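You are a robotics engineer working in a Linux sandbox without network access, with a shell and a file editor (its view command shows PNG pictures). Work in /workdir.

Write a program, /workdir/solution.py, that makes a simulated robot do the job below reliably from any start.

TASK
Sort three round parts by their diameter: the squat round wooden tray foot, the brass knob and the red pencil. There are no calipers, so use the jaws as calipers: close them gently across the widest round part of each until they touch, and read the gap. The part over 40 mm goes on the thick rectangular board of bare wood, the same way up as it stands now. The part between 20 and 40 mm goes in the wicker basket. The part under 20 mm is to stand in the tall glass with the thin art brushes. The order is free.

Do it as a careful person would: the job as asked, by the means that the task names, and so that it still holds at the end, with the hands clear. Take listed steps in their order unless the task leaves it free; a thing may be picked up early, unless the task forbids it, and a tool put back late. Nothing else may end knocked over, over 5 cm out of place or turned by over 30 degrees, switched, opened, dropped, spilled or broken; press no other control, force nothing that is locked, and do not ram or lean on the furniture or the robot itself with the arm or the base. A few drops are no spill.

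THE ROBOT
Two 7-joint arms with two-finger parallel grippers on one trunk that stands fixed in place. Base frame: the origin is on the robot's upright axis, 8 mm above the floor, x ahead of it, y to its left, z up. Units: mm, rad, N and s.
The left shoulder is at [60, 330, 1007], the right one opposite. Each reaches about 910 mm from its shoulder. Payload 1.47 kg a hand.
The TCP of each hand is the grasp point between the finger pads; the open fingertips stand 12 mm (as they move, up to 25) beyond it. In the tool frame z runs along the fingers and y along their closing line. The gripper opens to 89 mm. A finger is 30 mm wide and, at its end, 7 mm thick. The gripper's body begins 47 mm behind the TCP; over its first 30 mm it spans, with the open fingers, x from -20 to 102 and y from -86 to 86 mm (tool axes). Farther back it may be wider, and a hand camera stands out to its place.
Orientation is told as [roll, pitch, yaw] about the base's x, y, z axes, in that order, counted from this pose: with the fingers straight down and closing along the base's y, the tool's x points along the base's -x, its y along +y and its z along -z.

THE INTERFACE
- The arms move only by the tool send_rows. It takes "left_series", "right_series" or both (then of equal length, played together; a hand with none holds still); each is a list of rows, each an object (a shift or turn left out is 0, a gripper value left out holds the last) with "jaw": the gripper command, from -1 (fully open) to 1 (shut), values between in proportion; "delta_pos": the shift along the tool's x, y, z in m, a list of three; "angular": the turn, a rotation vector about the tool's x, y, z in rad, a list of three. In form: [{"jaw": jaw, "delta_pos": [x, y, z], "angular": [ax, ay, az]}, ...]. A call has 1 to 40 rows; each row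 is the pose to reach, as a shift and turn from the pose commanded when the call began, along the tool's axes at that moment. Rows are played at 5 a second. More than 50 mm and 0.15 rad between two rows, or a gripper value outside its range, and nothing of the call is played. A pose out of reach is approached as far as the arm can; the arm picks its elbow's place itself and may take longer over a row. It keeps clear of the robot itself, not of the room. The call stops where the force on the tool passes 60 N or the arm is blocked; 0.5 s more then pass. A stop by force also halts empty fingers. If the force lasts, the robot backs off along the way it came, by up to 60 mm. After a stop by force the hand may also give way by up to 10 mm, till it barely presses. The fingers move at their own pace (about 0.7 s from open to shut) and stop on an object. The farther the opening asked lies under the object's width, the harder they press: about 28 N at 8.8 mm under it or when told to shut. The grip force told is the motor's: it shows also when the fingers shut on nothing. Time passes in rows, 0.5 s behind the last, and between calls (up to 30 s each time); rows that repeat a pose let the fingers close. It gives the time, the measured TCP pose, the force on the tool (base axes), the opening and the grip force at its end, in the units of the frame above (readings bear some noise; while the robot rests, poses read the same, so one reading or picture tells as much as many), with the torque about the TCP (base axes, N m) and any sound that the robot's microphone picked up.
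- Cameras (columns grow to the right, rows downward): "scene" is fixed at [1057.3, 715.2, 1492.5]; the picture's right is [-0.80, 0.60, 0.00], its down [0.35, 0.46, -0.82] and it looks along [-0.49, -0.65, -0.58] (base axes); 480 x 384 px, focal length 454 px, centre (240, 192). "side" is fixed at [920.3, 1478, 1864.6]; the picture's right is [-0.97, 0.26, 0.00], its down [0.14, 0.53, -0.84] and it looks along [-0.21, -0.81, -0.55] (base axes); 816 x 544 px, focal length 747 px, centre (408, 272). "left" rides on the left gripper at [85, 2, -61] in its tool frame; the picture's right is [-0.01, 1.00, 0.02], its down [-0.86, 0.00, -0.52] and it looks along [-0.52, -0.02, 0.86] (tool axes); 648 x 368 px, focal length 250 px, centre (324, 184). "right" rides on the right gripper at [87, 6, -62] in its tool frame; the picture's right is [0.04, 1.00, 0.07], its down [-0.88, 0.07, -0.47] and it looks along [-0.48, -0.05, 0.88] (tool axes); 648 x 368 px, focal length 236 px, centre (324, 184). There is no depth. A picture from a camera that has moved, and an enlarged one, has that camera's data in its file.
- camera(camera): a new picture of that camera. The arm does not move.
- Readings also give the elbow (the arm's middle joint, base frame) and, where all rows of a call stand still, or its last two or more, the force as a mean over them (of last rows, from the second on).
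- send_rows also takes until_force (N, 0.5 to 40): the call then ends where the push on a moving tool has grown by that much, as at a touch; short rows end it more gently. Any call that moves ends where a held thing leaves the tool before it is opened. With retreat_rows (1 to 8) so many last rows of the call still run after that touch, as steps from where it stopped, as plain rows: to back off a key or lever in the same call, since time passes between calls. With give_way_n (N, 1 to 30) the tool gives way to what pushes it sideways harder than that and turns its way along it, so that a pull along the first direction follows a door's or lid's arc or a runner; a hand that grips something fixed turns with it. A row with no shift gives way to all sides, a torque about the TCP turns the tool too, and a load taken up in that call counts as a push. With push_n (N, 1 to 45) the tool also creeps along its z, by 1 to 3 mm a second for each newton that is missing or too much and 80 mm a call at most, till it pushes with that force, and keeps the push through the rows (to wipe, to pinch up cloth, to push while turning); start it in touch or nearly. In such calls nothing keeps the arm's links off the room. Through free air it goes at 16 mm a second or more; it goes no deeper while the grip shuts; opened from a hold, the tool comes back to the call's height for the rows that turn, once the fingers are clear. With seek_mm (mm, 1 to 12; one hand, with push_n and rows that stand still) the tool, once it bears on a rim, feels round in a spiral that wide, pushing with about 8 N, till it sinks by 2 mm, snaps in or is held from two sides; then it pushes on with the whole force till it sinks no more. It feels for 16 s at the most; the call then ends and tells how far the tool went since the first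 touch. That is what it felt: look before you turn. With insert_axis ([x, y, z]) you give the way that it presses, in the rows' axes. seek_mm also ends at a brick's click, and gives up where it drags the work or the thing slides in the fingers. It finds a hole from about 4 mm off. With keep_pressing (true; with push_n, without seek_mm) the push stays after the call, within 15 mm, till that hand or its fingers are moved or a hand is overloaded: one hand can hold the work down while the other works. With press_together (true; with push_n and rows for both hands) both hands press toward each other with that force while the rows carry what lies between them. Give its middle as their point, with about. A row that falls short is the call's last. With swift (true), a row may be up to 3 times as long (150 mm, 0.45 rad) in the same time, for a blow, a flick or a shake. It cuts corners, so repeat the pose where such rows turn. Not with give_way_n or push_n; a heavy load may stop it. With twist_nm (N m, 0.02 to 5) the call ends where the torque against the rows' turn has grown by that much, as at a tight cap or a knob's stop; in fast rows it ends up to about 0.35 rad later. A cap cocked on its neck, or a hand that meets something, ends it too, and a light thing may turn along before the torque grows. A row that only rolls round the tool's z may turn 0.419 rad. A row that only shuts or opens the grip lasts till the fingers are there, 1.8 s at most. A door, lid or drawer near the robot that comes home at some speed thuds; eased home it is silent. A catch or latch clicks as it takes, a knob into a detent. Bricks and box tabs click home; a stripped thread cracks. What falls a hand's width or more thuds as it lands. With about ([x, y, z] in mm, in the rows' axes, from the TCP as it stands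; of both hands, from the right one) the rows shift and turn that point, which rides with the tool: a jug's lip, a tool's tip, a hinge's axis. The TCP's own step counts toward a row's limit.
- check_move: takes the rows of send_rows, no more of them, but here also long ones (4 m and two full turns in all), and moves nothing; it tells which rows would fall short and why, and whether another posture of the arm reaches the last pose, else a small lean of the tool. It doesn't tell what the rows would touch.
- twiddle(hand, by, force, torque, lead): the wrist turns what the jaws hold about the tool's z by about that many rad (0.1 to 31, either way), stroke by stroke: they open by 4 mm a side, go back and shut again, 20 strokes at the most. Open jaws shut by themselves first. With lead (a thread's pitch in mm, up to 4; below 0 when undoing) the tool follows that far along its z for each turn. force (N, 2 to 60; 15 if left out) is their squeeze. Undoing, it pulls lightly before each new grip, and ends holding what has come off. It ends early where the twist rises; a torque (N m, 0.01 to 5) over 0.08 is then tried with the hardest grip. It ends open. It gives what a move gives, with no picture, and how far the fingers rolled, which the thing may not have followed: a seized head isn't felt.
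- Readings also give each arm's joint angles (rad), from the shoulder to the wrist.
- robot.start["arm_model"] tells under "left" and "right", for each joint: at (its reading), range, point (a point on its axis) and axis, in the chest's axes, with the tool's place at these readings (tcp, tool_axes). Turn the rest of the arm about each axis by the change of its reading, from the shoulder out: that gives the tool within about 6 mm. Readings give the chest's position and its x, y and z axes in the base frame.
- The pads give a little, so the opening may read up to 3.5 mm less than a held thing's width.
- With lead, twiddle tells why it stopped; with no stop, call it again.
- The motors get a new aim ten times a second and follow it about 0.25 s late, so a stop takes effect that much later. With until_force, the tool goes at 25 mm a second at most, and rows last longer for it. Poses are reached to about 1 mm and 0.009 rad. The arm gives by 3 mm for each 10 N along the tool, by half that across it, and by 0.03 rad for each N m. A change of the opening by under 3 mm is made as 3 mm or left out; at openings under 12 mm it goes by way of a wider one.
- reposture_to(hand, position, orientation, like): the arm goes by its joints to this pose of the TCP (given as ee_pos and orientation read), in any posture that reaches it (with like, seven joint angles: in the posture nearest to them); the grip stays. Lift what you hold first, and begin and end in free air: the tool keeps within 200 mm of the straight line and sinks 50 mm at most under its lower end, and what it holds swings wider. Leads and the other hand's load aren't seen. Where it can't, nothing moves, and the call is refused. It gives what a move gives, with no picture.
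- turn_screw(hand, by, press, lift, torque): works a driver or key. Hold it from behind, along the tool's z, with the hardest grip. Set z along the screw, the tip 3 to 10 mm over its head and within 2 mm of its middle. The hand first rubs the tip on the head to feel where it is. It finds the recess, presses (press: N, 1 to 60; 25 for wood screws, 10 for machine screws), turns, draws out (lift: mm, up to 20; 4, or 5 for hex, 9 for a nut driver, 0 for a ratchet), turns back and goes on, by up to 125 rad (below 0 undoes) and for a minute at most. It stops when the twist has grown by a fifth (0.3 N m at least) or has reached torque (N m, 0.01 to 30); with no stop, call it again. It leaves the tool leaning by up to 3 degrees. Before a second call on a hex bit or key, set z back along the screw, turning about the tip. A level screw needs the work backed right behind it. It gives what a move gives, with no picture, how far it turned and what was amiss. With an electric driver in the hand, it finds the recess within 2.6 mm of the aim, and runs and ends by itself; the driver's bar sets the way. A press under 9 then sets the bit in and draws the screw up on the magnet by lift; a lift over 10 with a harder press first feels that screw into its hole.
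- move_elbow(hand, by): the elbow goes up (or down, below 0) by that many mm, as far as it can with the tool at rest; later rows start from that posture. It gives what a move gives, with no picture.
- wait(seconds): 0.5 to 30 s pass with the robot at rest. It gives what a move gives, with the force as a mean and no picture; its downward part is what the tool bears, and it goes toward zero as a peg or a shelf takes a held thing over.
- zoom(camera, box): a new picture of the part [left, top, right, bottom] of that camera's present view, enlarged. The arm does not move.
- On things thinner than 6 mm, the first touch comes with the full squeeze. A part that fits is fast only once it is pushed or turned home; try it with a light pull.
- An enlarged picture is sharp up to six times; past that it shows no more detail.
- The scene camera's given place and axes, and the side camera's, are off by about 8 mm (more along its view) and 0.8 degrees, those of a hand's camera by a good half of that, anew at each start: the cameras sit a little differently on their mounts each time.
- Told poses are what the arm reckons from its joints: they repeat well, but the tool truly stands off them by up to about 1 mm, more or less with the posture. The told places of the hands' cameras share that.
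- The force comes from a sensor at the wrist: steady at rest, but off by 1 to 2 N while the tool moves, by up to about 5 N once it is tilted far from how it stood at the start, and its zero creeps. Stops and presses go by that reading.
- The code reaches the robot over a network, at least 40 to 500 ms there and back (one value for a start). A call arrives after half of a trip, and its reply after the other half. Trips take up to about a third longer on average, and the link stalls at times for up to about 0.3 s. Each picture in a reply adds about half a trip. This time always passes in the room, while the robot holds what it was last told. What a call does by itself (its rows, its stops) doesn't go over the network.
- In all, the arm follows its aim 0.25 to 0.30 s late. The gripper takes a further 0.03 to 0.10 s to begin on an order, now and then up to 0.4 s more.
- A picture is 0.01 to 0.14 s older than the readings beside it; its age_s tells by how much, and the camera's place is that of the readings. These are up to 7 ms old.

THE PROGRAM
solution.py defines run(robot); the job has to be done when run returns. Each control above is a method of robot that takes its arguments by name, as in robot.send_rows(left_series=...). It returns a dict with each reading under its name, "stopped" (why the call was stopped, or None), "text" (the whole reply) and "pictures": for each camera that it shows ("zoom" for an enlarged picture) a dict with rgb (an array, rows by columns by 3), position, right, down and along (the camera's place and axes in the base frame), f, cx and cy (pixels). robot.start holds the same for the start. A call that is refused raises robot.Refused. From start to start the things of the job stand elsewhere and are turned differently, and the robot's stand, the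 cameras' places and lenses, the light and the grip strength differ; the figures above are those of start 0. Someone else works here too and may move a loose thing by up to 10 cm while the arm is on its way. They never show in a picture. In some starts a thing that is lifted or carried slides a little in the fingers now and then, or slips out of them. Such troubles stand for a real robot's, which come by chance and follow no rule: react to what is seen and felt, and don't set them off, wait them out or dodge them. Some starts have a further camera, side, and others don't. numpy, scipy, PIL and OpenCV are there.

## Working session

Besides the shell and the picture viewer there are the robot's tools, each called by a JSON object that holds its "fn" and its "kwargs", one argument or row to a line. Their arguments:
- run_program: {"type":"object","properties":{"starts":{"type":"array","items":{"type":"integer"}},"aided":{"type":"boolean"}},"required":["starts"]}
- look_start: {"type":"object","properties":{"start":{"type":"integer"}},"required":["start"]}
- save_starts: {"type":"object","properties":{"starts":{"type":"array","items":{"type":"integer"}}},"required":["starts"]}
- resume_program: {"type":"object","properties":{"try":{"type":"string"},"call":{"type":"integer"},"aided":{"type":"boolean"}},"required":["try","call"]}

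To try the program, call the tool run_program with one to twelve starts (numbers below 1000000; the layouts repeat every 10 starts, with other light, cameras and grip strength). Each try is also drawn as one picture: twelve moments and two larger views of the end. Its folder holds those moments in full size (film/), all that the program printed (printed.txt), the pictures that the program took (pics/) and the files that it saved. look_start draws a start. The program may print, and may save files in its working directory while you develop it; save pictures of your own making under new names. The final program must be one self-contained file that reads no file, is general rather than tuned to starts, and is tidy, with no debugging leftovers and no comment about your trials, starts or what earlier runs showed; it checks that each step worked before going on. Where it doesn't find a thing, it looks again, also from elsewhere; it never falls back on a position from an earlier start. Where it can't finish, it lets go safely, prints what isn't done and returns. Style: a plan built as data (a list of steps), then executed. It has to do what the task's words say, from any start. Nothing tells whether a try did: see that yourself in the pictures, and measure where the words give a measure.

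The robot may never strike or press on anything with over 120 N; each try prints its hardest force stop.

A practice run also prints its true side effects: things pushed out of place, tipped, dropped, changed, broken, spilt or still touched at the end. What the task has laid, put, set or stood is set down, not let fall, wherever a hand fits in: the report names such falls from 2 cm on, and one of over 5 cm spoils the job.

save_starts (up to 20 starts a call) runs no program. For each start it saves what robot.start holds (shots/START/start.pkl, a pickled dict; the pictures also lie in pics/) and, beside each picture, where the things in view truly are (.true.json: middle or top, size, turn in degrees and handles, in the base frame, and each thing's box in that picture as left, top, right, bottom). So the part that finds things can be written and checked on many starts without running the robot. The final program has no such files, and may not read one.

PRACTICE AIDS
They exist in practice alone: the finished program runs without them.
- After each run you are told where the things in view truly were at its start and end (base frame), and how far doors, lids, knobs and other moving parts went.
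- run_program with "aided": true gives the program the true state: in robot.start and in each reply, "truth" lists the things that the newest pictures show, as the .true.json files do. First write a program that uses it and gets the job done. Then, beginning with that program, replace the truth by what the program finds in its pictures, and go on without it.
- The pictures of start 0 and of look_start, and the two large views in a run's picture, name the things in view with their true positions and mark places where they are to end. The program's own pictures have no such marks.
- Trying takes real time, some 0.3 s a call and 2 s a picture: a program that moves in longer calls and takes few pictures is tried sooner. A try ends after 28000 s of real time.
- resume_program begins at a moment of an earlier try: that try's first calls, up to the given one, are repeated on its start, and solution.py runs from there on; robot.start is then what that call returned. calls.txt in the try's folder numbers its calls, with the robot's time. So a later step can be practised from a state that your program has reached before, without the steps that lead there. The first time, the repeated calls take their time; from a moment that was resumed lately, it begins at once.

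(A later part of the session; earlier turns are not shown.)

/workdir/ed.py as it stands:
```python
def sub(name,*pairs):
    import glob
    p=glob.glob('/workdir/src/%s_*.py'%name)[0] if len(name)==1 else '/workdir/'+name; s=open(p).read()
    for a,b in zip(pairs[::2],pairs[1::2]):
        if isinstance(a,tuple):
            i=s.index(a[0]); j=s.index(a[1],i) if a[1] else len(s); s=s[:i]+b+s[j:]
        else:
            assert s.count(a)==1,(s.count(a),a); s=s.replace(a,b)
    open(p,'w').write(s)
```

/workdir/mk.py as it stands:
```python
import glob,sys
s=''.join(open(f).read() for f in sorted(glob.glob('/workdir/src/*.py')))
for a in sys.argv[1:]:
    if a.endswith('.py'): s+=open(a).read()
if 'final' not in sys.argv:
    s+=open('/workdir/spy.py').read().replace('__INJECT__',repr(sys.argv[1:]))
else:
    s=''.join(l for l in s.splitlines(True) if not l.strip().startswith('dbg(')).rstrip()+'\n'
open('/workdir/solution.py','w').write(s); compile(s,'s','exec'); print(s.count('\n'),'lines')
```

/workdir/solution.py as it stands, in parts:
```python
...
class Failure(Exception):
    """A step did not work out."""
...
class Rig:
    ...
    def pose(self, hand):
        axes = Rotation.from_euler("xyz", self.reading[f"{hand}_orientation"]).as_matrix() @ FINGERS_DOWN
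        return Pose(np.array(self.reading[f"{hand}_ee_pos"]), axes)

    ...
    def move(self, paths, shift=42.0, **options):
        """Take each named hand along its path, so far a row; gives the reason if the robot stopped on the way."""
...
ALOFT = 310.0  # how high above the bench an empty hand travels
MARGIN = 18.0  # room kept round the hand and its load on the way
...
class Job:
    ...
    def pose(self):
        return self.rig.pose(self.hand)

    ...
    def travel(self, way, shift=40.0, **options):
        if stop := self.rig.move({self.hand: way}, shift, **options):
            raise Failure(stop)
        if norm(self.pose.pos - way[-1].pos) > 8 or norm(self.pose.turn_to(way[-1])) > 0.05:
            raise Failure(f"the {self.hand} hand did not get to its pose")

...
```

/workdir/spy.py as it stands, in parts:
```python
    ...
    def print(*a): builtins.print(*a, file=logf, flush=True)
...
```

```bash
cd /workdir && sed -n 700,1110p solution.py
```

```text
        return plainest((part for place, part in found.items() if part and self.place_of(part) == place), 0)

    def missing(self):
        return [name for name in PLACES + PARTS if name not in self.things]

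    def complete(self, views):
        """Add those of the missing things that the views show."""
        for name in self.missing():
            if thing := self.search(name, views):
                self.things[name] = thing

    def look_into_glass(self, views):
        """A pencil that lies nowhere stands in the glass if more red shows there than the brushes account for."""
        if glass := self.things.get("glass"):
            red = red_in_glass(views, glass)
            self.red_of_brushes = min(self.red_of_brushes, red)
            if "pencil" not in self.things and red > 1.16 * self.red_of_brushes:
                self.things["pencil"] = Thing("pencil", glass.top, glass.radius + 5, 50)

    def chart(self, views):
        """Note the bench's edge, the brushes, and whatever lies about besides the things of the job."""
        self.border, cells = map_bench(views, replace(WORKSPACE, step=3.0), self.z)
        cells = np.unique(np.round(cells[:, :2] / 12) * 12, axis=0)
        cells = np.c_[cells, np.full(len(cells), self.z)]
        for thing in self.things.values():
            cells = cells[level_distance(thing, cells) > 25 + 0.4 * thing.height]
        self.clutter = np.vstack([cells + height * UP for height in (20, 45, 70)])
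        self.brushes = find_brushes(views, self.things["glass"]) if "glass" in self.things else np.zeros((0, 3))

    def obstacles(self, *without):
        solids = [surface(thing) for name, thing in self.things.items() if name not in without]
        return np.vstack(solids + [self.brushes] + ([] if "clutter" in without else [self.clutter]))

    def inset(self, point):
        """How far inside the bench's edge a point lies."""
        return cv2.pointPolygonTest(self.border[:, :2].astype(np.float32), (float(point[0]), float(point[1])), True)

    def free_spots(self, part):
        """Places on the bench where the part could be laid, roomiest first; their radius is the room left."""
        nearest = spatial.KDTree(self.obstacles(part.name)[:, :2])
        points = Grid(np.array([480.0, -240.0]), np.array([780.0, 400.0]), 20.0).points(self.z).reshape(-1, 3)
        spots = []
        for yaw in np.radians([-45, 0, 45, 90] if part.length else [0]):
            lines = points[:, None] + np.linspace(-0.5, 0.5, 5)[:, None] * part.length * heading(yaw)
            insets = [min(map(self.inset, line)) for line in lines]
            rooms = np.minimum(nearest.query(lines[..., :2])[0].min(1), insets) - part.radius
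            for _ in range(5 if part.length else 10):
                best = rooms.argmax()
                if rooms[best] > 20:
                    spots.append(Thing("bench", points[best].astype(float), rooms[best], 0, yaw=yaw))
                rooms[norm(points - points[best]) < 110] = 0
        return sorted(spots, key=lambda spot: -spot.radius)


# ---------------------------------------------------------------- the robot

HAND_BOXES = [((-25, 31), (-51, 51), (-85, -47)), ((-38, 38), (-51, 51), (-185, -85)),  # body
              ((-57, -30), (-17, 17), (-121, -80)),  # box on its back
              ((30, 115), (-25, 25), (-130, -47))]  # camera and bracket
UPPER_ARM, FOREARM, WRIST_OFFSET, WRIST_BEHIND_TCP, LINK_RADIUS = 298.0, 351.0, 76.0, 247.0, 52.0


def segment_distance(points, a, b):
    share = np.clip((points - a) @ (b - a) / max((b - a) @ (b - a), 1e-9), 0, 1)
    return norm(points - a - share[:, None] * (b - a))


def hand_clearance(pose, opening, obstacles):
    """Distance from the hand to the nearest obstacle, up to 40 mm."""
    local = pose.to_local(obstacles)
    local = local[(abs(local - (30, 0, -80)) < (125, 126, 145)).all(1)]
    boxes = np.array(finger_boxes(opening) + HAND_BOXES)
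    outside = np.maximum(abs(local[:, None] - boxes.mean(2)) - np.ptp(boxes, axis=2) / 2, 0)
    return np.sqrt(np.einsum("ijk,ijk->ij", outside, outside).min(initial=1600))


@dataclass
class Arm:
    """The reach and bulk of one arm with its elbow nearly all the way up."""
    shoulder: np.ndarray

    def wrist(self, pose):
        return pose.to_base(WRIST_OFFSET * unit(pose.to_local(self.shoulder) * [1, 1, 0]) - WRIST_BEHIND_TCP * UP)

    def spare_reach(self, pose):
        """How much farther the arm could stretch at this pose."""
        return UPPER_ARM + FOREARM - norm(self.wrist(pose) - self.shoulder)

    def clearance(self, pose, opening, obstacles):
        """Distance from the hand, the wrist and the forearm to the nearest obstacle, up to 40 mm."""
        wrist = self.wrist(pose)
        back, span = unit(self.shoulder - wrist), norm(self.shoulder - wrist)
        along = np.clip((span ** 2 + FOREARM ** 2 - UPPER_ARM ** 2) / (2 * span * FOREARM), -1, 1)
        elbow = wrist + FOREARM * (along * back + np.sqrt(1 - along ** 2) * unit(UP - back[2] * back))
        joints = np.array([*pose.to_base([-190 * UP, -WRIST_BEHIND_TCP * UP]), wrist, elbow - 40 * UP])
        tall = obstacles[obstacles[:, 2] > joints[:, 2].min() - LINK_RADIUS - 40]
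        links = min(segment_distance(tall, *link).min(initial=np.inf) for link in itertools.pairwise(joints))
        return min(links - LINK_RADIUS, hand_clearance(pose, opening, obstacles))

    def outward(self, pose):
        return bearing(self.wrist(pose) - self.shoulder)

    def twist(self, pose):
        """The hand's turn about the upright against the arm; the last joint ends just short of half a turn."""
        return wrap(bearing(pose.axes[:, 1]) + np.pi / 2 - self.outward(pose))

    def drawn_in(self, pose):
        """The pose, moved toward the shoulder if it is out of reach."""
        for _ in range(3):
            if (lack := 12 - self.spare_reach(pose)) < 1:
                break
            pose = pose.shifted(-lack * heading(self.outward(pose)))
        return pose

    def swing(self, start, end, detour):
        """Poses on a bow from start to end that lean and roll evenly, the way round that the wrist allows."""
        normal = np.cross(start.axes[:, 2], end.axes[:, 2])
        lean = unit(normal) * np.arctan2(norm(normal), start.axes[:, 2] @ end.axes[:, 2])
        rough = self.outward(start) + self.twist(start) - self.outward(end) - self.twist(end)
        roll = rough + wrap(start.turn_to(Pose(end.pos, turn(-lean) @ end.axes))[2] - rough)
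        way = end.pos - start.pos
        bow = 4 * detour * unit(np.cross(UP, way))
        count = 3 + int(max(np.hypot(norm(way[:2]), 2.3 * detour) / 30, abs(roll) / 0.2))
        return [Pose(start.pos + share * way + share * (1 - share) * bow,
                     turn(share * lean) @ start.axes @ turn(share * roll * UP)) for share in np.linspace(0, 1, count)]


def densify(start, path, shift, angle=0.13):
    return [pose for a, b in itertools.pairwise([start, *path]) for pose in a.steps_to(b, shift, angle)]


def evenly(start, path, shift, angle=0.13):
    """The path in even steps of at most shift and angle."""
    poses = [start, *densify(start, path, shift / 8, angle / 8)]
    lengths = np.cumsum([max(norm(b.pos - a.pos) / shift, norm(a.turn_to(b)) / angle)
                         for a, b in itertools.pairwise(poses)])
    marks = np.linspace(0, lengths[-1], int(lengths[-1] / 0.9) + 2)[1:]
    return [poses[1 + abs(lengths - mark).argmin()] for mark in marks]


class Rig:
    """The robot's controls in terms of poses in the base frame."""

    def __init__(self, robot):
        self.robot, self.reading = robot, robot.start
        chest = Pose(np.array(self.reading["chest position"]), np.array(self.reading["chest axes"]).T)
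        self.arms = {hand: Arm(chest.to_base(self.reading["arm_model"][hand]["point"][0])) for hand in HANDS}
        self.mounts = {hand: np.zeros(6) for hand in HANDS}
        self.first_views = {hand: self.view(hand, self.reading["pictures"][hand]) for hand in HANDS}

    def pose(self, hand):
        axes = Rotation.from_euler("xyz", self.reading[f"{hand}_orientation"]).as_matrix() @ FINGERS_DOWN
        return Pose(np.array(self.reading[f"{hand}_ee_pos"]), axes)

    def opening(self, hand):
        return self.reading[f"{hand}_width"]

    def squeeze(self, hand):
        return self.reading[f"{hand}_gripper_force"]

    def rows(self, hand, poses):
        start = self.pose(hand)
        return [{"delta_pos": (start.to_local(pose.pos) / 1000).tolist(), "angular": start.turn_to(pose).tolist()}
                for pose in poses]

    def move(self, paths, shift=42.0, **options):
        """Take each named hand along its path, so far a row; gives the reason if the robot stopped on the way."""
        paths = {hand: evenly(self.pose(hand), path, shift) for hand, path in paths.items()}
        count = max(map(len, paths.values()))
        for chunk in np.array_split(np.arange(count), (count + 38) // 39):
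            series = {f"{hand}_series": self.rows(hand, [path[min(i, len(path) - 1)] for i in [*chunk, chunk[-1]]])
                      for hand, path in paths.items()}
            self.reading = self.robot.send_rows(**series, **options)
            if self.reading["stopped"]:
                return self.reading["stopped"]
        return None

    def reaches(self, hand, *legs):
        """Whether the arm can follow these paths, one after the other."""
        poses = [leg[i] for leg in legs for i in np.unique(np.linspace(0, len(leg) - 1, 40 // len(legs)).astype(int))]
        return "every row is in reach" in self.robot.check_move(**{f"{hand}_series": self.rows(hand, poses)})["text"]

    def reposture(self, hand, pose, like):
        """Go by the joints to this pose, in the posture nearest to these joint angles."""
        orientation = Rotation.from_matrix(pose.axes @ FINGERS_DOWN).as_euler("xyz")
        self.reading = self.robot.reposture_to(hand=hand, position=pose.pos.tolist(), orientation=orientation.tolist(),
                                               like=like)

    def set_jaws(self, hand, *openings):
        """Drive the jaws through these openings, one a row."""
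        rows = [{"jaw": float(np.clip(1 - 2 * opening / FULL_OPENING, -1, 1))} for opening in (*openings, openings[-1])]
        self.reading = self.robot.send_rows(**{f"{hand}_series": rows})
        if self.reading["stopped"]:
            self.reading = self.robot.send_rows(**{f"{hand}_series": rows[-2:]})

    def close_to_touch(self, hand, expected):
        """Close the jaws a millimetre at a time until they touch something, and give the gap then.

        The gripper makes no change under 3 mm, so each step goes by way of a wider opening.
        """
        for asked in np.arange(min(self.opening(hand) - 4, 1.15 * expected + 3), max(0.8 * expected - 3, 2), -1.0):
            self.set_jaws(hand, asked + 4.5, asked)
            if self.squeeze(hand) > 0.9 and self.opening(hand) > max(asked, 2):
                return self.opening(hand)
        raise Failure("the jaws met nothing")

    def aiming(self, hand, eye, target, azimuth):
        """The hand's pose that puts its camera at eye, looking at the target, with the picture's top toward azimuth."""
        first, along = self.first_views[hand], unit(np.subtract(target, eye))
        right = unit(np.cross(along, heading(azimuth)))
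        axes = np.c_[right, np.cross(along, right), along] @ first.told.axes.T @ first.tool.axes
        return Pose(eye - axes @ first.tool.to_local(first.told.pos), axes)

    def view(self, hand, picture):
        return View(picture, hand, self.pose(hand), self.opening(hand), self.mounts[hand])

    def look(self, hand):
        return self.view(hand, self.robot.camera(camera=hand)["pictures"][hand])

    def zoom(self, view, point, reach):
        """The part of a present view that lies within reach of the point, enlarged."""
        size = np.array(view.rgb.shape[1::-1])
        share = np.clip(2 * reach * view.f / max(view.eye.to_local(point)[2], 1) / size[1], 1 / 6, 1)
        corner = np.clip(view.project(point) - share * size / 2, 0, (1 - share) * size)
        box = np.r_[corner, corner + share * size].astype(int).tolist()
        return self.view(view.hand, self.robot.zoom(camera=view.hand, box=box)["pictures"]["zoom"])


# ---------------------------------------------------------------- planning grips and ways

HOVER = 80.0  # how far above a grip the hand takes its last look
LIFT = 35.0  # how far a part is raised before it is carried
ALOFT = 310.0  # how high above the bench an empty hand travels
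MARGIN = 18.0  # room kept round the hand and its load on the way


def place_for(diameter):
    """The sorting rule."""
    return "board" if diameter > 40 else "basket" if diameter >= 20 else "glass"


@dataclass
class Grip:
    """A way to take a part, with the hand's pose once the jaws are shut on it."""
    hand: str
    part: Thing
    pose: Pose
    tilt: float  # of the fingers when the part is level
    opening: float  # of the jaws as they come down
    gap: float  # between the fingertips and what the part rests on
    spine: np.ndarray  # in the tool frame: the far and the near end of a line through the part
    cost: float
    slanting: bool = False  # whether the hand comes and goes along its fingers, as from under a rim

    def rise(self, height):
        """The shift by which the hand, coming or going, stands so much higher."""
        way = self.pose.axes[:, 2] if self.slanting else UP
        return height * way / way[2]

    def raised(self, height):
        return self.pose.shifted(self.rise(height))

    @property
    def girth(self):
        """How far the part stands out from its spine."""
        return min(self.part.radius, self.part.height / 2)

    def follow(self, part):
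        """Shift and turn the grip to where the part is now seen."""
        spin = turn((part.yaw - self.part.yaw) * UP)
        self.pose = Pose(part.pos + spin @ (self.pose.pos - self.part.pos), spin @ self.pose.axes)
        self.part = replace(self.part, pos=part.pos, yaw=part.yaw)

    def is_like(self, other):
        return (self.hand == other.hand and norm(self.pose.pos - other.pose.pos) < 30
                and norm(self.pose.turn_to(other.pose)) < 0.6)

    def clearance(self, pose, obstacles):
        return segment_distance(obstacles, *pose.to_base(self.spine)).min(initial=100) - self.girth


@dataclass
class Drop:
    """A way to set a part down: the hand's pose as the part lands, and from how far above it comes."""
    pose: Pose
    rise: float
    cost: float
    short: float = 0.0  # by how much the hand has to stop above that pose

    @property
    def above(self):
        return self.pose.shifted(self.rise * UP)


@dataclass
class Errand:
    """A grip, the way to just above it, and the place that the part can be brought to with it."""
    grip: Grip
    way: list
    target: Thing
    cost: float


def shortfall(value, wanted):
    """A cost that grows from 0, at the wanted value, to 1 at none."""
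    return max(0.0, 1 - value / wanted) ** 2


def twist_cost(twist):
    return 0.03 * twist ** 2 + 1.5 * shortfall(np.pi - abs(twist), 0.7)


def lean_cost(lean, best):
    """Leaning far brings the wrist close to the bench."""
    return 1.75 * (lean - best) ** 2 + 0.8 * (lean > 0.95)


def cheapest_first(options):
    return sorted(options, key=lambda option: option.cost)


def pinch_pose(spot, floor, axes, width, inset):
    """The pose with the pads' lowest corner at the floor height and the spot so far inside their lower side."""
    depth = (spot[2] - floor - inset * abs(axes[2, 0])) / axes[2, 2]
    return Pose(spot - axes @ (np.sign(axes[2, 0]) * (inset - 16), 0, fingertip(width) + depth), axes)


def round_grips(hand, part):
    """Level jaws across the widest part, from all sides; leaning the hand adds reach or keeps it off tall things."""
    widest, centre, width = part.top - 0.55 * part.radius * UP, (part.pos + part.top) / 2, 2 * part.radius
    tilts, azimuths = np.radians([-24, -12, 0, 12, 22, 32, 42, 52, 60]), np.radians(np.arange(0, 360, 15))
    for tilt, azimuth in itertools.product(tilts, azimuths):
        pose = pinch_pose(widest, part.pos[2] + 2, tool_axes(azimuth, tilt), width, max(16 - 12 * abs(tilt), 8.5))
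        half = max(part.radius - part.height / 2, 1) * heading(azimuth)
        yield Grip(hand, part, pose, tilt, width + 18, 2, pose.to_local([centre + half, centre - half]),
                   lean_cost(tilt, 0.08))


def pencil_grips(hand, part):
    """At an end, the hand leaning along the pencil, to hang it into the glass; elsewhere, only to shift it."""
    centre = part.top - part.radius * UP
    for sense, margin in ((1, 0.1 * part.length), (-1, POINT_SHARE * part.length + 8)):
        half = sense * part.length / 2 * part.axis
        at_end = itertools.product([centre - half + margin * unit(half)], (25, 35, 43, 50, 60))
        elsewhere = itertools.product(centre + np.outer([-0.6, 0, 0.6], half), (-24, 0, 15, 40, 55))
        for spot, degrees in (*at_end, *elsewhere):
            lean, raised = np.radians(degrees), spot[2] - part.pos[2]
            if raised < 22:
                pose = pinch_pose(spot, part.pos[2], tool_axes(bearing(half), lean), 8, 0.625 * raised)
                yield Grip(hand, part, pose, lean - sense * part.pitch, 26.0, 0,
                           pose.to_local([centre + half, centre - half]), 0.15 * (sense < 0) + lean_cost(lean, 0.7))


def level_drops(arm, grip, target, obstacles):
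    """Set the part down as it stood: near the middle of the board or basket, or on a spot of the bench."""
    middle = floor_of(target) + grip.girth * UP
    nearer = unit((arm.shoulder - middle) * [1, 1, 0])
    azimuths = target.yaw + np.radians(np.arange(0, 360, 180 if grip.part.length else 15))
    for off, azimuth in itertools.product((0, 20), azimuths):
        axes = tool_axes(azimuth, grip.tilt)
        pose = Pose(middle + off * nearer - axes @ grip.spine.mean(0), axes)
        drop = Drop(pose, {"board": 17, "bench": LIFT, "basket": 130}[target.name], off / 100)
        reach = min(arm.spare_reach(pose), arm.spare_reach(drop.above))
        if reach > 8 and (room := arm.clearance(pose, grip.opening, obstacles)) > 8:
            drop.cost += (shortfall(room, 30) + shortfall(reach, 60)
                          + 0.05 * abs(arm.twist(pose) - arm.twist(grip.pose)) + twist_cost(arm.twist(pose)))
            yield drop


def glass_drops(arm, grip, glass, obstacles):
    """Stand the pencil upright in the free half of the glass, with the hand clear of the rim and the brushes."""
    near, floor = obstacles[level_distance(glass, obstacles) < 40], floor_of(glass)
    spots = np.vstack([ring(floor, radius, 5) for radius in (0, 4, 8, 12)])
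    rooms = norm((spots[:, None] - near)[..., :2]).min(1) - grip.part.radius
    near = near[near[:, 2] > glass.top[2] - 25]
    for azimuth in np.radians(np.arange(-180, 180, 10)):
        axes = tool_axes(azimuth, grip.tilt - np.pi / 2)
        best = np.argmax(np.minimum(rooms, 13) + 0.5 * (spots - floor) @ axes[:, 2])
        drop = Drop(Pose(spots[best] - axes @ grip.spine[0], axes), glass.top[2] + 30 - floor[2], 0)
        reach = min(arm.spare_reach(drop.pose), arm.spare_reach(drop.above))
        if reach < 8 or rooms[best] < 3 or drop.pose.pos[2] < glass.top[2]:
            continue
        descent = min(hand_clearance(drop.pose.shifted(up * UP), 16, near) for up in (40, 70, 100))
        for short in (0, 6, 11, 16):
            room = min(descent, hand_clearance(drop.pose.shifted(short * UP), 16, near))
            if room > 2:
                twist = arm.twist(drop.pose)
                cost = (3 * shortfall(room, 10) + 0.5 * (short / 15) ** 2 + shortfall(reach, 50)
                        + twist_cost(twist) + 0.08 * abs(twist - arm.twist(grip.pose)))
                yield replace(drop, short=short, cost=cost)


class Planner:
    """Chooses grips, set-down poses and the ways between them."""

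    def __init__(self, rig, scene):
        self.rig, self.scene = rig, scene
        self.failed_grips = []

    def rated(self, grip, solids):
        """The grip with the costs of its tightness, reach and record added, or None where the hand does not fit."""
        arm, poses = self.rig.arms[grip.hand], [grip.raised(height) for height in (0, LIFT, HOVER)]
        reach = min(map(arm.spare_reach, poses))
        if reach < 8 or (grip.slanting and grip.clearance(poses[1], solids) < 3):
            return None
        room = min(arm.clearance(pose, grip.opening, solids) for pose in poses)
        overhead = (arm.drawn_in(poses[-1].shifted(up * UP)) for up in (60, 130))
        if room < 3 or any(arm.clearance(pose, grip.opening, solids) < 2 for pose in overhead):
            return None
        return replace(grip, cost=grip.cost + grip.slanting + 3 * shortfall(room, 25) + shortfall(reach, 50)
                       + 2 * shortfall(max(arm.clearance(grip.pose, grip.opening, self.scene.clutter), 0), 12)
```

```bash
cd /workdir && sed -n 1110,1540p solution.py
```

```text
                       + 2 * shortfall(max(arm.clearance(grip.pose, grip.opening, self.scene.clutter), 0), 12)
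                       + twist_cost(arm.twist(grip.pose)) + 0.7 * sum(map(grip.is_like, self.failed_grips)))

    def grips(self, part):
        """The possible grips of either hand on the part, best first."""
        solids = self.scene.obstacles(part.name, "clutter")
        solids = solids[(solids[:, 2] > part.pos[2] + 3) & (norm(solids - part.pos) < 550)]
        options = (self.rated(replace(grip, slanting=slanting), solids) for hand in HANDS
                   for grip in (pencil_grips if part.length else round_grips)(hand, part) for slanting in (False, True))
        return cheapest_first(filter(None, options))

    def drops(self, grip, target):
        """The possible ways to set the gripped part down there, best first."""
        obstacles = self.scene.obstacles(grip.part.name, "clutter", *{target.name} & {"board"})
        options = glass_drops if target.name == "glass" else level_drops
        return cheapest_first(options(self.rig.arms[grip.hand], grip, target, obstacles))

    def pairings(self, part, target):
        """Cost, grip and drop of the likely ways to bring the part there, best first."""
        options, hopeless = [], set()
        for grip in self.grips(part):
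            if len(options) > 45 and grip.cost > min(option[0] for option in options):
                break
            if (grip.hand, grip.tilt) not in hopeless:
                drops = self.drops(grip, target)
                options += [(grip.cost + drop.cost, grip, drop) for drop in drops[:12:4]]
                if not drops and not part.length:
                    hopeless.add((grip.hand, grip.tilt))
        return sorted(options, key=lambda option: option[0])

    def risk(self, poses, grip):
        """Long ways cost more, and so do those from which a part would fall far, off the bench or onto other things."""
        total, obstacles = 0.005 * len(poses), self.scene.obstacles(grip and grip.part.name)[::3, :2]
        for spine in (pose.to_base(grip.spine) for pose in poses if grip):
            scatter = 15 + 0.35 * (spine[:, 2].mean() - self.scene.z)
            edge, other = self.scene.inset(spine.mean(0)), segment_distance(obstacles, *spine[:, :2]).min()
            total += scatter / 5000 + 0.1 * shortfall(edge, 2 * scatter) + 0.02 * shortfall(other, 2 * scatter)
        return total

    def route(self, hand, start, end, opening, grip=None):
        """The least risky clear way between two poses, or None: high up for an empty hand, low with a load."""
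        arm, z = self.rig.arms[hand], self.scene.z
        groups = (self.scene.obstacles(grip and grip.part.name, "clutter"), self.scene.clutter)

        def room(pose):
            """From the things of the job, from whatever else lies about, and from the bench."""
            near = [min(arm.clearance(pose, opening, group), grip.clearance(pose, group) if grip else 40)
                    for group in groups]
            return np.r_[near, pose.to_base(grip.spine)[:, 2].min() - grip.girth - z if grip else 40]

        ends = [(pose.pos, np.minimum(room(pose), 0.6 * room(pose)) - 1) for pose in (start, end)]

        def clear(pose, share=1.0):
            """Near the ends the way may be as tight as these are, but it never touches a thing of the job."""
            wanted = np.min([free + norm((pose.pos - pos) * [0.2, 0.2, 0.03]) for pos, free in ends], 0)
            return (room(pose) >= np.clip(wanted, [1.5, -np.inf, -np.inf], share * MARGIN)).all()

        def lowest(pose):
            levels = z + (60 if grip else ALOFT) + np.array([0, 7, 20, 45, 80, 120, 170, 230, 300, 370, 440])
            return next((level for level in levels if clear(arm.drawn_in(pose.at_height(level)))), levels[-1])

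        def arches(detour):
            """Over the obstacles with ramps, and over them all at one height."""
            stations = arm.swing(start, end, detour)
            needs = ndimage.maximum_filter1d([start.pos[2], *map(lowest, stations[1:-1]), end.pos[2]], 3)
            index = np.arange(len(needs))
            ramps = (needs - 45 * abs(index - index[:, None])).max(1)
            ramps = np.minimum(np.maximum.accumulate(ramps), np.maximum.accumulate(ramps[::-1])[::-1])
            for heights in (ramps, np.full_like(needs, needs.max())):
                path = [pose.at_height(height) for pose, height in zip(stations, heights)] + [end]
                yield [*map(arm.drawn_in, densify(start, path, 32, 0.21)[:-1]), end]

        paths = [path for detour in (0, 50, -50, 110, -110, 170, -170)[:7 if grip else 3] for path in arches(detour)]
        return next((path for path in sorted(paths, key=lambda path: self.risk(path, grip))
                     if all(clear(pose, 0.7) for pose in densify(start, path, 17))), None)

    def way_to(self, hand, end, opening=None, grip=None):
        """A clear way from where the hand is, or None."""
        return self.route(hand, self.rig.pose(hand), end, opening or self.rig.opening(hand), grip)

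    def climb(self, hand):
        """A way up for the empty hand: first straight off what it stood round, then edging away from what is near."""
        arm, opening, obstacles = self.rig.arms[hand], self.rig.opening(hand), self.scene.obstacles(*PARTS, "clutter")
        path = [arm.drawn_in(self.rig.pose(hand).shifted(LIFT * UP))]
        while path[-1].pos[2] < self.scene.z + ALOFT:
            steps = (arm.drawn_in(path[-1].shifted(25 * UP + aside)) for aside in (0, *6 * AROUND[::6]))
            path.append(max(steps, key=lambda step: min(arm.clearance(step, opening, obstacles), MARGIN)))
        return path

    def direct(self, part, target):
        """The best errand that brings the part there in one go, or None."""
        errands = []
        for cost, grip, drop in self.pairings(part, target)[:45]:
            if len(errands) == 3 or any(errand.cost < cost for errand in errands):
                break
            if any(grip.is_like(errand.grip) for errand in errands):
                continue
            onward = self.route(grip.hand, grip.raised(LIFT), drop.above, 2 * part.radius, grip)
            way = onward and self.way_to(grip.hand, grip.raised(HOVER), grip.opening)
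            if way and self.rig.reaches(grip.hand, [*way, grip.pose], [*onward, drop.pose]):
                errands.append(Errand(grip, way, target, cost + 0.5 * self.risk(onward, grip)))
        return min(errands, key=lambda errand: errand.cost, default=None)

    def errand(self, part, target):
        """The errand to the target or, where that is awkward, to a spot of the bench from which it is easy."""
        direct = self.direct(part, target)
        limit = direct.cost - 1.5 if direct else np.inf
        stops = []
        for spot in self.scene.free_spots(part) if limit > 1.5 else ():
            laid = replace(part, pos=spot.pos, yaw=spot.yaw, pitch=0, height=min(part.height, 2 * part.radius))
            onward = self.pairings(laid, target)
            stops += [(cost + shortfall(spot.radius, 70), spot) for cost, _, _ in onward[:1]]
        for cost, spot in sorted(stops, key=lambda stop: stop[0])[:6]:
            relay = cost < limit and self.direct(part, spot)
            if relay and cost + relay.cost < limit:
                return relay
        if not direct:
            raise Failure(f"no hand has a clear way to bring the {part.name} to the {target.name}")
        return direct

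    def delivery(self, grip, *targets):
        """The best drop at the first of the targets that the held part can be brought to, and the way to above it."""
        for target in targets:
            options = []
            for drop in self.drops(grip, target)[:30]:
                if len(options) < 3 and all(norm(drop.pose.turn_to(other.pose)) > 0.45 for other, _ in options):
                    way = self.way_to(grip.hand, drop.above, grip=grip)
                    if way and self.rig.reaches(grip.hand, [*way, drop.pose]):
                        options.append((drop, way))
            if options:
                return min(options, key=lambda option: option[0].cost + 0.5 * self.risk(option[1], grip))
        raise Failure(f"there is no clear way to set the {grip.part.name} down")


# ---------------------------------------------------------------- the steps of the job

# Viewpoints: for each hand the camera's place, the spot on the bench that it looks at, and its azimuth.
USUAL_TOUR = [
    {"left": ((430, 220, 1260), (680, 150), 0), "right": ((430, -200, 1260), (680, -150), 0)},
    {"left": ((620, 400, 1250), (650, 250), 0.3), "right": ((600, -90, 1270), (640, -60), 0.6)},
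    {"left": ((720, 220, 1270), (680, 200), 0), "right": ((720, -220, 1270), (680, -200), 0)},
    {"left": ((600, 70, 1270), (640, 60), -0.6), "right": ((620, -420, 1250), (650, -280), -0.3)},
]
SECOND_TOUR = [
    {"left": ((520, 260, 1230), (600, 220), 0), "right": ((520, -260, 1230), (600, -220), 0)},
    {"left": ((700, 520, 1240), (720, 440), 0.3), "right": ((730, -40, 1230), (730, 20), 0.5)},
    {"left": ((800, 300, 1230), (780, 260), 0), "right": ((800, -300, 1230), (780, -260), 0)},
    {"left": ((730, 40, 1230), (730, -20), -0.5), "right": ((700, -520, 1240), (720, -440), -0.3)},
]

# Elbow up and wrist in the middle of its range, with the upper arm leaning back or forward.
LEANING_BACK, LEANING_FORWARD = [0, -0.6, 0, 1.7, 0, 1, 0], [-0.8, 0.6, 0.5, 1.5, 0, 1, 0]


def lookout_pose(hand):
    return Pose(np.array([440.0, SIDE[hand] * 300, 1200]), tool_axes(0, 0.52))


def rest_pose(hand):
    return Pose(np.array([600.0, SIDE[hand] * 560, 1200]), tool_axes(0, 0.52))


class Job:
    """The steps of the job. Each checks its own outcome and raises Failure if that is amiss."""

    def __init__(self, robot):
        self.rig, self.scene = Rig(robot), Scene()
        self.planner = Planner(self.rig, self.scene)
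        self.calibrated = self.shut = False
        self.diameters, self.doubts, self.fallen = {}, set(), set()
        self.errand = self.drop = None

    @property
    def grip(self):
        return self.errand.grip

    @property
    def hand(self):
        return self.grip.hand

    @property
    def pose(self):
        return self.rig.pose(self.hand)

    def is_sorted(self, name):
        """Whether the part is where its reading calls for; on the board, it may not stand out over the edge."""
        part = self.scene.things.get(name)
        if not part or name not in self.diameters:
            return False
        place = self.scene.place_of(part)
        overhangs = place == "board" and level_distance(self.scene.things[place], part.pos) > -part.radius
        return place == place_for(self.diameters[name]) and not overhangs

    def holding(self):
        return self.shut and self.rig.opening(self.hand) > 2

    def seen(self, name):
        if name not in self.scene.things:
            raise Failure(f"the {name} is nowhere to be seen")
        return self.scene.things[name]

    def expect(self, fine, doubt):
        """Break off on a doubt. One picture can mislead, so the same doubt right after a fresh survey is overruled."""
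        if fine:
            self.doubts.discard(doubt)
        elif doubt not in self.doubts:
            self.doubts.add(doubt)
            raise Failure(doubt)

    def travel(self, way, shift=40.0, **options):
        if stop := self.rig.move({self.hand: way}, shift, **options):
            raise Failure(stop)
        if norm(self.pose.pos - way[-1].pos) > 8 or norm(self.pose.turn_to(way[-1])) > 0.05:
            raise Failure(f"the {self.hand} hand did not get to its pose")

    def tour(self, stops):
        views = []
        for stop in stops:
            poses = {hand: [self.rig.aiming(hand, eye, (*spot, self.scene.z), azimuth)]
                     for hand, (eye, spot, azimuth) in stop.items()}
            if stopped := self.rig.move(poses):
                raise Failure(stopped)
            views += [self.rig.look(hand) for hand in HANDS]
        return views

    def survey(self, _):
        """Find everything afresh; what is missing is looked for again from other places."""
        for hand in HANDS:
            self.rig.reposture(hand, lookout_pose(hand), LEANING_BACK)
        scene, views = self.scene, self.tour(USUAL_TOUR)
        if not self.calibrated:
            self.rig.mounts = calibrate(views + list(self.rig.first_views.values()))
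            scene.z, self.calibrated = bench_height(views), True
        scene.things = {}
        scene.complete(views)
        scene.look_into_glass(views)
        if scene.missing():
            more = self.tour(SECOND_TOUR)
            scene.complete(more)
            scene.complete(views + more)
            scene.look_into_glass(views)
        scene.chart(views)
        for hand in HANDS:
            self.rig.reposture(hand, rest_pose(hand), LEANING_FORWARD)

    def approach(self, name):
        """Bring the hand that suits the part's likely place to just above the part."""
        part = self.seen(name)
        self.errand = self.planner.errand(part, self.seen(place_for(self.diameters.get(name, 2 * part.radius))))
        self.rig.set_jaws(self.hand, self.grip.opening)
        self.travel(self.errand.way)

    def straddle(self, name):
        """Look once more, then lower the open jaws round the part until the fingertips feel what it rests on."""
        grip = self.grip
        part = sight_again(grip.part, self.rig.look(self.hand))
        self.expect(part, f"the {name} is not to be seen where it was")
        if part:
            grip.follow(part)
        leeway = grip.gap + (fingertip(2 * grip.part.radius) - fingertip(grip.opening)) * np.cos(grip.tilt)
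        touching = grip.pose.shifted(-leeway * UP)
        self.travel([grip.raised(40), touching.shifted(7 * UP)], 5, until_force=4)
        if not self.rig.move({self.hand: [touching.shifted(-9 * UP)]}, 0.7, until_force=2.5):
            if self.scene.inset(grip.pose.pos) > 10:
                raise Failure(f"nothing was felt under the {name}")
            leeway += 6  # this end of the part stands out over the bench's edge
        if leeway > 0.5:
            self.travel([self.pose.shifted(leeway * UP)])

    def gauge(self, name):
        """Use the jaws as calipers; the reading decides where the part goes."""
        if name in self.diameters:
            return
        looks = 2 * self.grip.part.radius
        gap = self.rig.close_to_touch(self.hand, looks)
        self.expect(abs(gap - looks) < 2 + 0.2 * looks and place_for(gap) == place_for(looks),
                    f"the jaws do not seem to be across the widest part of the {name}")
        self.diameters[name] = gap
        print(f"The {name} gauges {gap:.1f} mm, so it goes to the {place_for(gap)}.")
        if self.errand.target.name != "bench":
            self.errand.target = self.seen(place_for(gap))

    def lift(self, name):
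        self.shut = True
        self.rig.set_jaws(self.hand, self.diameters[name] + 4.5, 0)
        self.travel([self.pose.shifted(self.grip.rise(LIFT))], 10)
        if not self.holding():
            raise Failure(f"the {name} did not come up with the hand")

    def carry(self, name):
        """Bring the part to above its place, and see that this is still there."""
        target = self.errand.target
        drop, way = self.planner.delivery(self.grip, target)
        self.travel(way, 25)
        self.drop = drop
        if target.name == "glass":
            self.check_over_glass()
        elif target.name != "bench":
            self.expect(sight_again(target, self.rig.look(self.hand)),
                        f"the {target.name} is not to be seen where it was")
        if not self.holding():
            raise Failure(f"the {name} is no longer in the hand")

    def check_over_glass(self):
        """The holding hand's camera shows how the pencil hangs; only the other one's shows the glass under it."""
        watcher, glass = OTHER[self.hand], self.errand.target
        self.expect(shaft_runs_out(self.rig.look(self.hand), *self.pose.to_base(self.grip.spine)),
                    "the pencil has shifted in the fingers")
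        eye = rest_pose(watcher).to_base((85, 0, -60))
        self.rig.move({watcher: [self.rig.aiming(watcher, eye, glass.top, -0.6 * SIDE[watcher])]})
        view = self.rig.zoom(self.rig.look(watcher), glass.top, 150)
        self.expect(red_in_glass([view], glass) > 0.2 * self.scene.red_of_brushes or sight_again(glass, view),
                    "the glass is not to be seen where it was")

    def set_down(self, name):
        """Lower the part until it lands, or as far as the hand fits, and let go."""
        drop = self.drop
        if drop.rise > 18:
            self.travel([drop.pose.shifted(18 * UP)], 4, until_force=3)
        landed = self.rig.move({self.hand: [drop.pose.shifted((drop.short or -9) * UP)]}, 0.9, until_force=2)
        if not landed and not drop.short:
            raise Failure(f"the {name} did not land")
        self.release()

    def release(self):
        if self.holding():
            self.rig.set_jaws(self.hand, self.rig.opening(self.hand) + 10)
        self.shut = False

    def put_aside(self, name):
        """Note the grip that failed, and set a part that is still in the hand down on the nearest free spot."""
        if self.errand:
            self.planner.failed_grips.append(self.grip)
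        if self.shut and not self.holding():
            self.fallen.add(name)
        if self.holding() and self.drop:
            above, self.drop = self.drop.above, None
            self.travel([above], 8)
        if self.holding():
            part = self.grip.part
            spots = self.scene.free_spots(part)
            if not self.grip.slanting:
                spots.append(Thing("bench", part.pos, 0, 0, yaw=part.yaw))
            spots.sort(key=lambda spot: norm(spot.pos - self.pose.pos))
            drop, way = self.planner.delivery(self.grip, *spots)
            self.travel(way, 25)
            self.drop = drop
            self.set_down(name)

    def withdraw(self, _):
        """Take the empty hand up and back to its resting place."""
        if self.errand:
            hover = self.grip.raised(HOVER)
            if self.grip.slanting and segment_distance(self.pose.pos[None], self.grip.pose.pos, hover.pos) < 15:
                self.rig.move({self.hand: [hover]}, 15)
            self.rig.move({self.hand: self.planner.climb(self.hand)}, 15)
            way = self.planner.way_to(self.hand, rest_pose(self.hand))
            if not way:
                raise Failure(f"the {self.hand} hand has no clear way back")
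            self.travel(way)
            self.rig.set_jaws(self.hand, FULL_OPENING)
        self.errand, self.drop, self.shut = None, None, False

    def report(self, name):
        part = self.scene.things.get(name)
        place = part and self.scene.place_of(part)
        print(f"The {name} is now at the {place}." if part else f"The {name} is not to be seen.")
        if place == "board" and name in self.fallen:
            print("It slipped out of the fingers on the way; the cameras cannot tell which way up it landed.")

    def give_up(self, _):
        """Lower a part that is still in the hand until it touches whatever is below, and let go."""
        if self.holding() and self.rig.move({self.hand: [self.pose.at_height(self.scene.z)]}, 3, until_force=2):
            self.release()
            self.rig.move({self.hand: self.planner.climb(self.hand)}, 15)


# ---------------------------------------------------------------- the plan

HANDLING = (Job.approach, Job.straddle, Job.gauge, Job.lift, Job.carry, Job.set_down)
CHECKING = (Job.withdraw, Job.survey, Job.report)
ROUNDS = 12


@dataclass
class Step:
    action: Callable
    part: str = None
    retries: int = 2


def execute(job, plan):
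    """Run the steps in order; gives whether the job can go on.

    Trouble in handling a part ends that attempt, which leaves the part to the next round. Other steps are repeated.
    """
    while plan:
        step, *plan = plan
        try:
            step.action(job, step.part)
        except Exception as trouble:
            print(f"Trouble at step '{step.action.__name__}': {trouble}")
            if step.action in HANDLING:
                plan = [Step(Job.put_aside, step.part), *itertools.dropwhile(lambda s: s.action in HANDLING, plan)]
            elif step.retries:
                plan.insert(0, replace(step, retries=step.retries - 1))
            else:
                return False
    return True


def run(robot):
    job = Job(robot)
    plan, unsorted = [Step(Job.survey)], PARTS
    for _ in range(ROUNDS):
        plan += [Step(action, part) for part in unsorted for action in HANDLING + CHECKING]
        can_go_on = execute(job, plan)
        plan, unsorted = [], [part for part in PARTS if not job.is_sorted(part)]
        if not can_go_on or not unsorted:
            break
    execute(job, [Step(Job.give_up)])
    print(f"Not done: sorting the {' and the '.join(unsorted)}." if unsorted else "All three parts are sorted.")
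```

```bash
cd /workdir && python - <<'E'
from ed import sub
sub('h', '''            if not way:
                raise Failure(f"the {self.hand} hand has no clear way back")
            self.travel(way)
''', '''            if not way:
                raise Failure(f"the {self.hand} hand has no clear way back")
            if self.rig.move({self.hand: way}) or self.pose.pos[2] < self.scene.z + ALOFT - MARGIN:
                raise Failure(f"the {self.hand} hand did not get clear of the bench")
''')
E
python mk.py final && awk 'length>120{print FILENAME": "FNR": "length}' solution.py; python -m pyflakes solution.py 2>&1 | head; python mk.py exp4.py; cat exp4.py | head -80
```

```text
1532 lines
python3.13: No module named pyflakes
1648 lines

_plain_run = run
def run(robot):
    """Put the knob or the pencil in a tight place first, then run the job."""
    job = Job(robot); job.survey(None); sc = job.scene; T = sc.things; rng = np.random.default_rng()
    for n in ("knob", "pencil"):
        p = T[n]; tg = T[place_for(2 * p.radius)]; found = None
        for _ in range(150):
            c = replace(p, pos=p.pos + rng.uniform(0.3, 1) * (tg.pos - p.pos) + np.r_[rng.normal(0, 60, 2), 0], yaw=rng.uniform(-3, 3) if p.length else 0)
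            pts = surface(c); gaps = {k: level_distance(o, pts).min() for k, o in T.items() if k != n}
            if min(g + 25 * (k == "basket") for k, g in gaps.items()) < 8 or min(gaps["glass"], gaps["basket"]) > 30 or min(map(sc.inset, pts)) < 5 or level_distance(c, sc.clutter).min() < 0: continue
            G = job.planner.grips(c)
            if G and (G[0].slanting or G[0].tilt > 1):
                for g in job.planner.grips(p):
                    m = [h for h in G if h.hand == g.hand and abs(h.tilt - g.tilt) < 0.01 and norm(h.spine - g.spine).max() < 1]
                    if m and not g.slanting:
                        on = job.planner.route(g.hand, g.raised(LIFT), m[0].raised(HOVER), 2 * p.radius, g); way = on and job.planner.way_to(g.hand, g.raised(HOVER), g.opening)
                        if way and job.rig.reaches(g.hand, [*way, g.pose], [*on, m[0].pose]): found = g, m[0], way, on; break
            if found: break
        print("TIGHT", n, found and (c.pos.round(), found[1].slanting, round(np.degrees(found[1].tilt)), {k: round(v) for k, v in gaps.items() if v < 40}))
        if found:
            g, h, way, on = found; job.diameters[n] = 2 * p.radius
            job.errand = Errand(g, way, tg, 0); job.rig.set_jaws(g.hand, g.opening)
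            try:
                job.travel(way); job.straddle(n); job.lift(n); job.travel(on, 25)
                job.rig.move({g.hand: [h.raised(4), h.pose.shifted(-3 * UP)]}, 3, until_force=2); job.release()
                job.errand.grip = h
            except Failure as e: print("setup", e)
            job.withdraw(n); job.survey(n); T = sc.things
    _plain_run(robot)
```

{"fn": "run_program", "kwargs": {
  "starts": [50,57,40,47],
  "aided": true
}}

```text
start 50: the program ran to its end; ended at 691 s after 277 calls; force stops 0; side effects: none; picture: runs/020_start50/film.png
truly, at the start (base frame, mm): wooden tray foot middle [629.0, 223.0, 795.0], turned -133.0 degrees; sample board middle [802.0, 234.0, 791.0], turned -86.0 degrees; spare drawer knob middle [560.0, 122.0, 796.0], turned -33.0 degrees; wicker basket middle [708.0, -203.0, 830.0], turned -176.0 degrees; pencil middle [547.0, 388.0, 786.0], turned 94.0 degrees; tall glass middle [669.0, 144.0, 853.0], turned -107.0 degrees; art brush middle [669.0, 124.0, 902.0], turned -89.0 degrees; art brush middle [680.0, 127.0, 902.0], turned -57.0 degrees; art brush middle [686.0, 152.0, 900.0], turned -13.0 degrees; art brush middle [690.0, 140.0, 902.0], turned -10.0 degrees
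truly, at the end (base frame, mm): wooden tray foot middle [799.0, 234.0, 813.0], turned -145.0 degrees; sample board middle [802.0, 234.0, 791.0], turned -86.0 degrees; spare drawer knob middle [655.0, -209.0, 803.0], turned -103.0 degrees; wicker basket middle [708.0, -203.0, 830.0], turned -176.0 degrees; pencil middle [677.0, 141.0, 874.0], turned -44.0 degrees; tall glass middle [669.0, 144.0, 853.0], turned -107.0 degrees
TIGHT knob (array([602., -99., 782.]), True, -24, {'basket': -2})
TIGHT pencil (array([718., 151., 782.]), False, 60, {'board': 17, 'glass': 17, 'foot': 34})
'carry': stopped in row 15 (right hand): the held thing left the tool
All three parts are sorted.

start 57: the program ran to its end; ended at 698 s after 265 calls; force stops 0; side effects: none; picture: runs/020_start57/film.png
truly, at the start (base frame, mm): wooden tray foot middle [615.0, 125.0, 793.0], turned -170.0 degrees; sample board middle [761.0, 177.0, 789.0], turned -89.0 degrees; spare drawer knob middle [524.0, 196.0, 795.0], turned -98.0 degrees; wicker basket middle [672.0, -302.0, 823.0], turned -174.0 degrees; pencil middle [659.0, 300.0, 784.0], turned 82.0 degrees; tall glass middle [651.0, -8.0, 857.0], turned 74.0 degrees; art brush middle [633.0, -17.0, 907.0], turned 168.0 degrees; art brush middle [629.0, -4.0, 909.0], turned 171.0 degrees; art brush middle [639.0, 11.0, 909.0], turned 124.0 degrees; art brush middle [651.0, 14.0, 909.0], turned 93.0 degrees
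truly, at the end (base frame, mm): wooden tray foot middle [761.0, 178.0, 811.0], turned -168.0 degrees; sample board middle [761.0, 177.0, 789.0], turned -89.0 degrees; spare drawer knob middle [670.0, -298.0, 801.0], turned -111.0 degrees; wicker basket middle [672.0, -302.0, 823.0], turned -174.0 degrees; pencil middle [651.0, -22.0, 880.0], turned 61.0 degrees; tall glass middle [651.0, -8.0, 857.0], turned 74.0 degrees
TIGHT knob (array([ 581., -152.,  780.]), True, 22, {'basket': 0})
TIGHT pencil None
'straddle': the pencil is not to be seen where it was
All three parts are sorted.

start 40: the program ran to its end; ended at 970 s after 403 calls; force stops 0; side effects: none; picture: runs/020_start40/film.png
truly, at the start (base frame, mm): wooden tray foot middle [629.0, 223.0, 795.0], turned -133.0 degrees; sample board middle [802.0, 234.0, 791.0], turned -86.0 degrees; spare drawer knob middle [560.0, 122.0, 796.0], turned -33.0 degrees; wicker basket middle [708.0, -203.0, 830.0], turned -176.0 degrees; pencil middle [547.0, 388.0, 786.0], turned 94.0 degrees; tall glass middle [669.0, 144.0, 853.0], turned -107.0 degrees
truly, at the end (base frame, mm): wooden tray foot middle [801.0, 230.0, 813.0], turned -145.0 degrees; sample board middle [802.0, 234.0, 791.0], turned -86.0 degrees; spare drawer knob middle [709.0, -203.0, 804.0], turned -168.0 degrees; wicker basket middle [708.0, -203.0, 830.0], turned -176.0 degrees; pencil middle [674.0, 155.0, 875.0], turned 32.0 degrees; tall glass middle [669.0, 144.0, 853.0], turned -107.0 degrees
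TIGHT knob (array([633., -71., 782.]), True, -24, {'basket': 0})
TIGHT pencil None
'carry': stopped in row 11 (left hand): the held thing left the tool
'carry': stopped in row 6 (left hand): the held thing left the tool
'lift': stopped in row 5 (left hand): the held thing left the tool
'straddle': the pencil is not to be seen where it was
All three parts are sorted.

start 47: the program ran to its end; ended at 859 s after 307 calls; force stops 0; side effects: none; picture: runs/020_start47/film.png
truly, at the start (base frame, mm): wooden tray foot middle [615.0, 125.0, 793.0], turned -170.0 degrees; sample board middle [761.0, 177.0, 789.0], turned -89.0 degrees; spare drawer knob middle [524.0, 196.0, 795.0], turned -98.0 degrees; wicker basket middle [672.0, -302.0, 823.0], turned -174.0 degrees; pencil middle [659.0, 300.0, 784.0], turned 82.0 degrees; tall glass middle [651.0, -8.0, 857.0], turned 74.0 degrees; art brush middle [629.0, -4.0, 909.0], turned 171.0 degrees; art brush middle [633.0, -17.0, 907.0], turned 168.0 degrees; art brush middle [639.0, 11.0, 909.0], turned 124.0 degrees; art brush middle [651.0, 14.0, 909.0], turned 93.0 degrees
truly, at the end (base frame, mm): wooden tray foot middle [761.0, 178.0, 811.0], turned -168.0 degrees; sample board middle [761.0, 177.0, 789.0], turned -89.0 degrees; spare drawer knob middle [672.0, -300.0, 801.0], turned -127.0 degrees; wicker basket middle [672.0, -302.0, 823.0], turned -174.0 degrees; pencil middle [671.0, -10.0, 882.0], turned 12.0 degrees; tall glass middle [651.0, -8.0, 857.0], turned 74.0 degrees
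TIGHT knob (array([ 554., -189.,  781.]), True, 32, {'basket': -9})
TIGHT pencil (array([681.,  35., 781.]), False, 60, {'board': 38, 'glass': 16})
'straddle': the pencil is not to be seen where it was
All three parts are sorted.
```

```bash
cd /workdir && python mk.py final && cp solution.py keep_final2.py && grep -n "dbg\|open(\|pickle\|truth" solution.py; python - <<'E'
import ast,re
src=open('solution.py').read()
t=ast.parse(src)
names=[n.name for n in ast.walk(t) if isinstance(n,(ast.FunctionDef,ast.ClassDef))]
names+=[x.id for n in t.body if isinstance(n,ast.Assign) for tg in n.targets for x in ast.walk(tg) if isinstance(x,ast.Name)]
print([n for n in names if len(re.findall(r'\b'+n+r'\b',src))<2])
E
```

```text
1532 lines
[]
```

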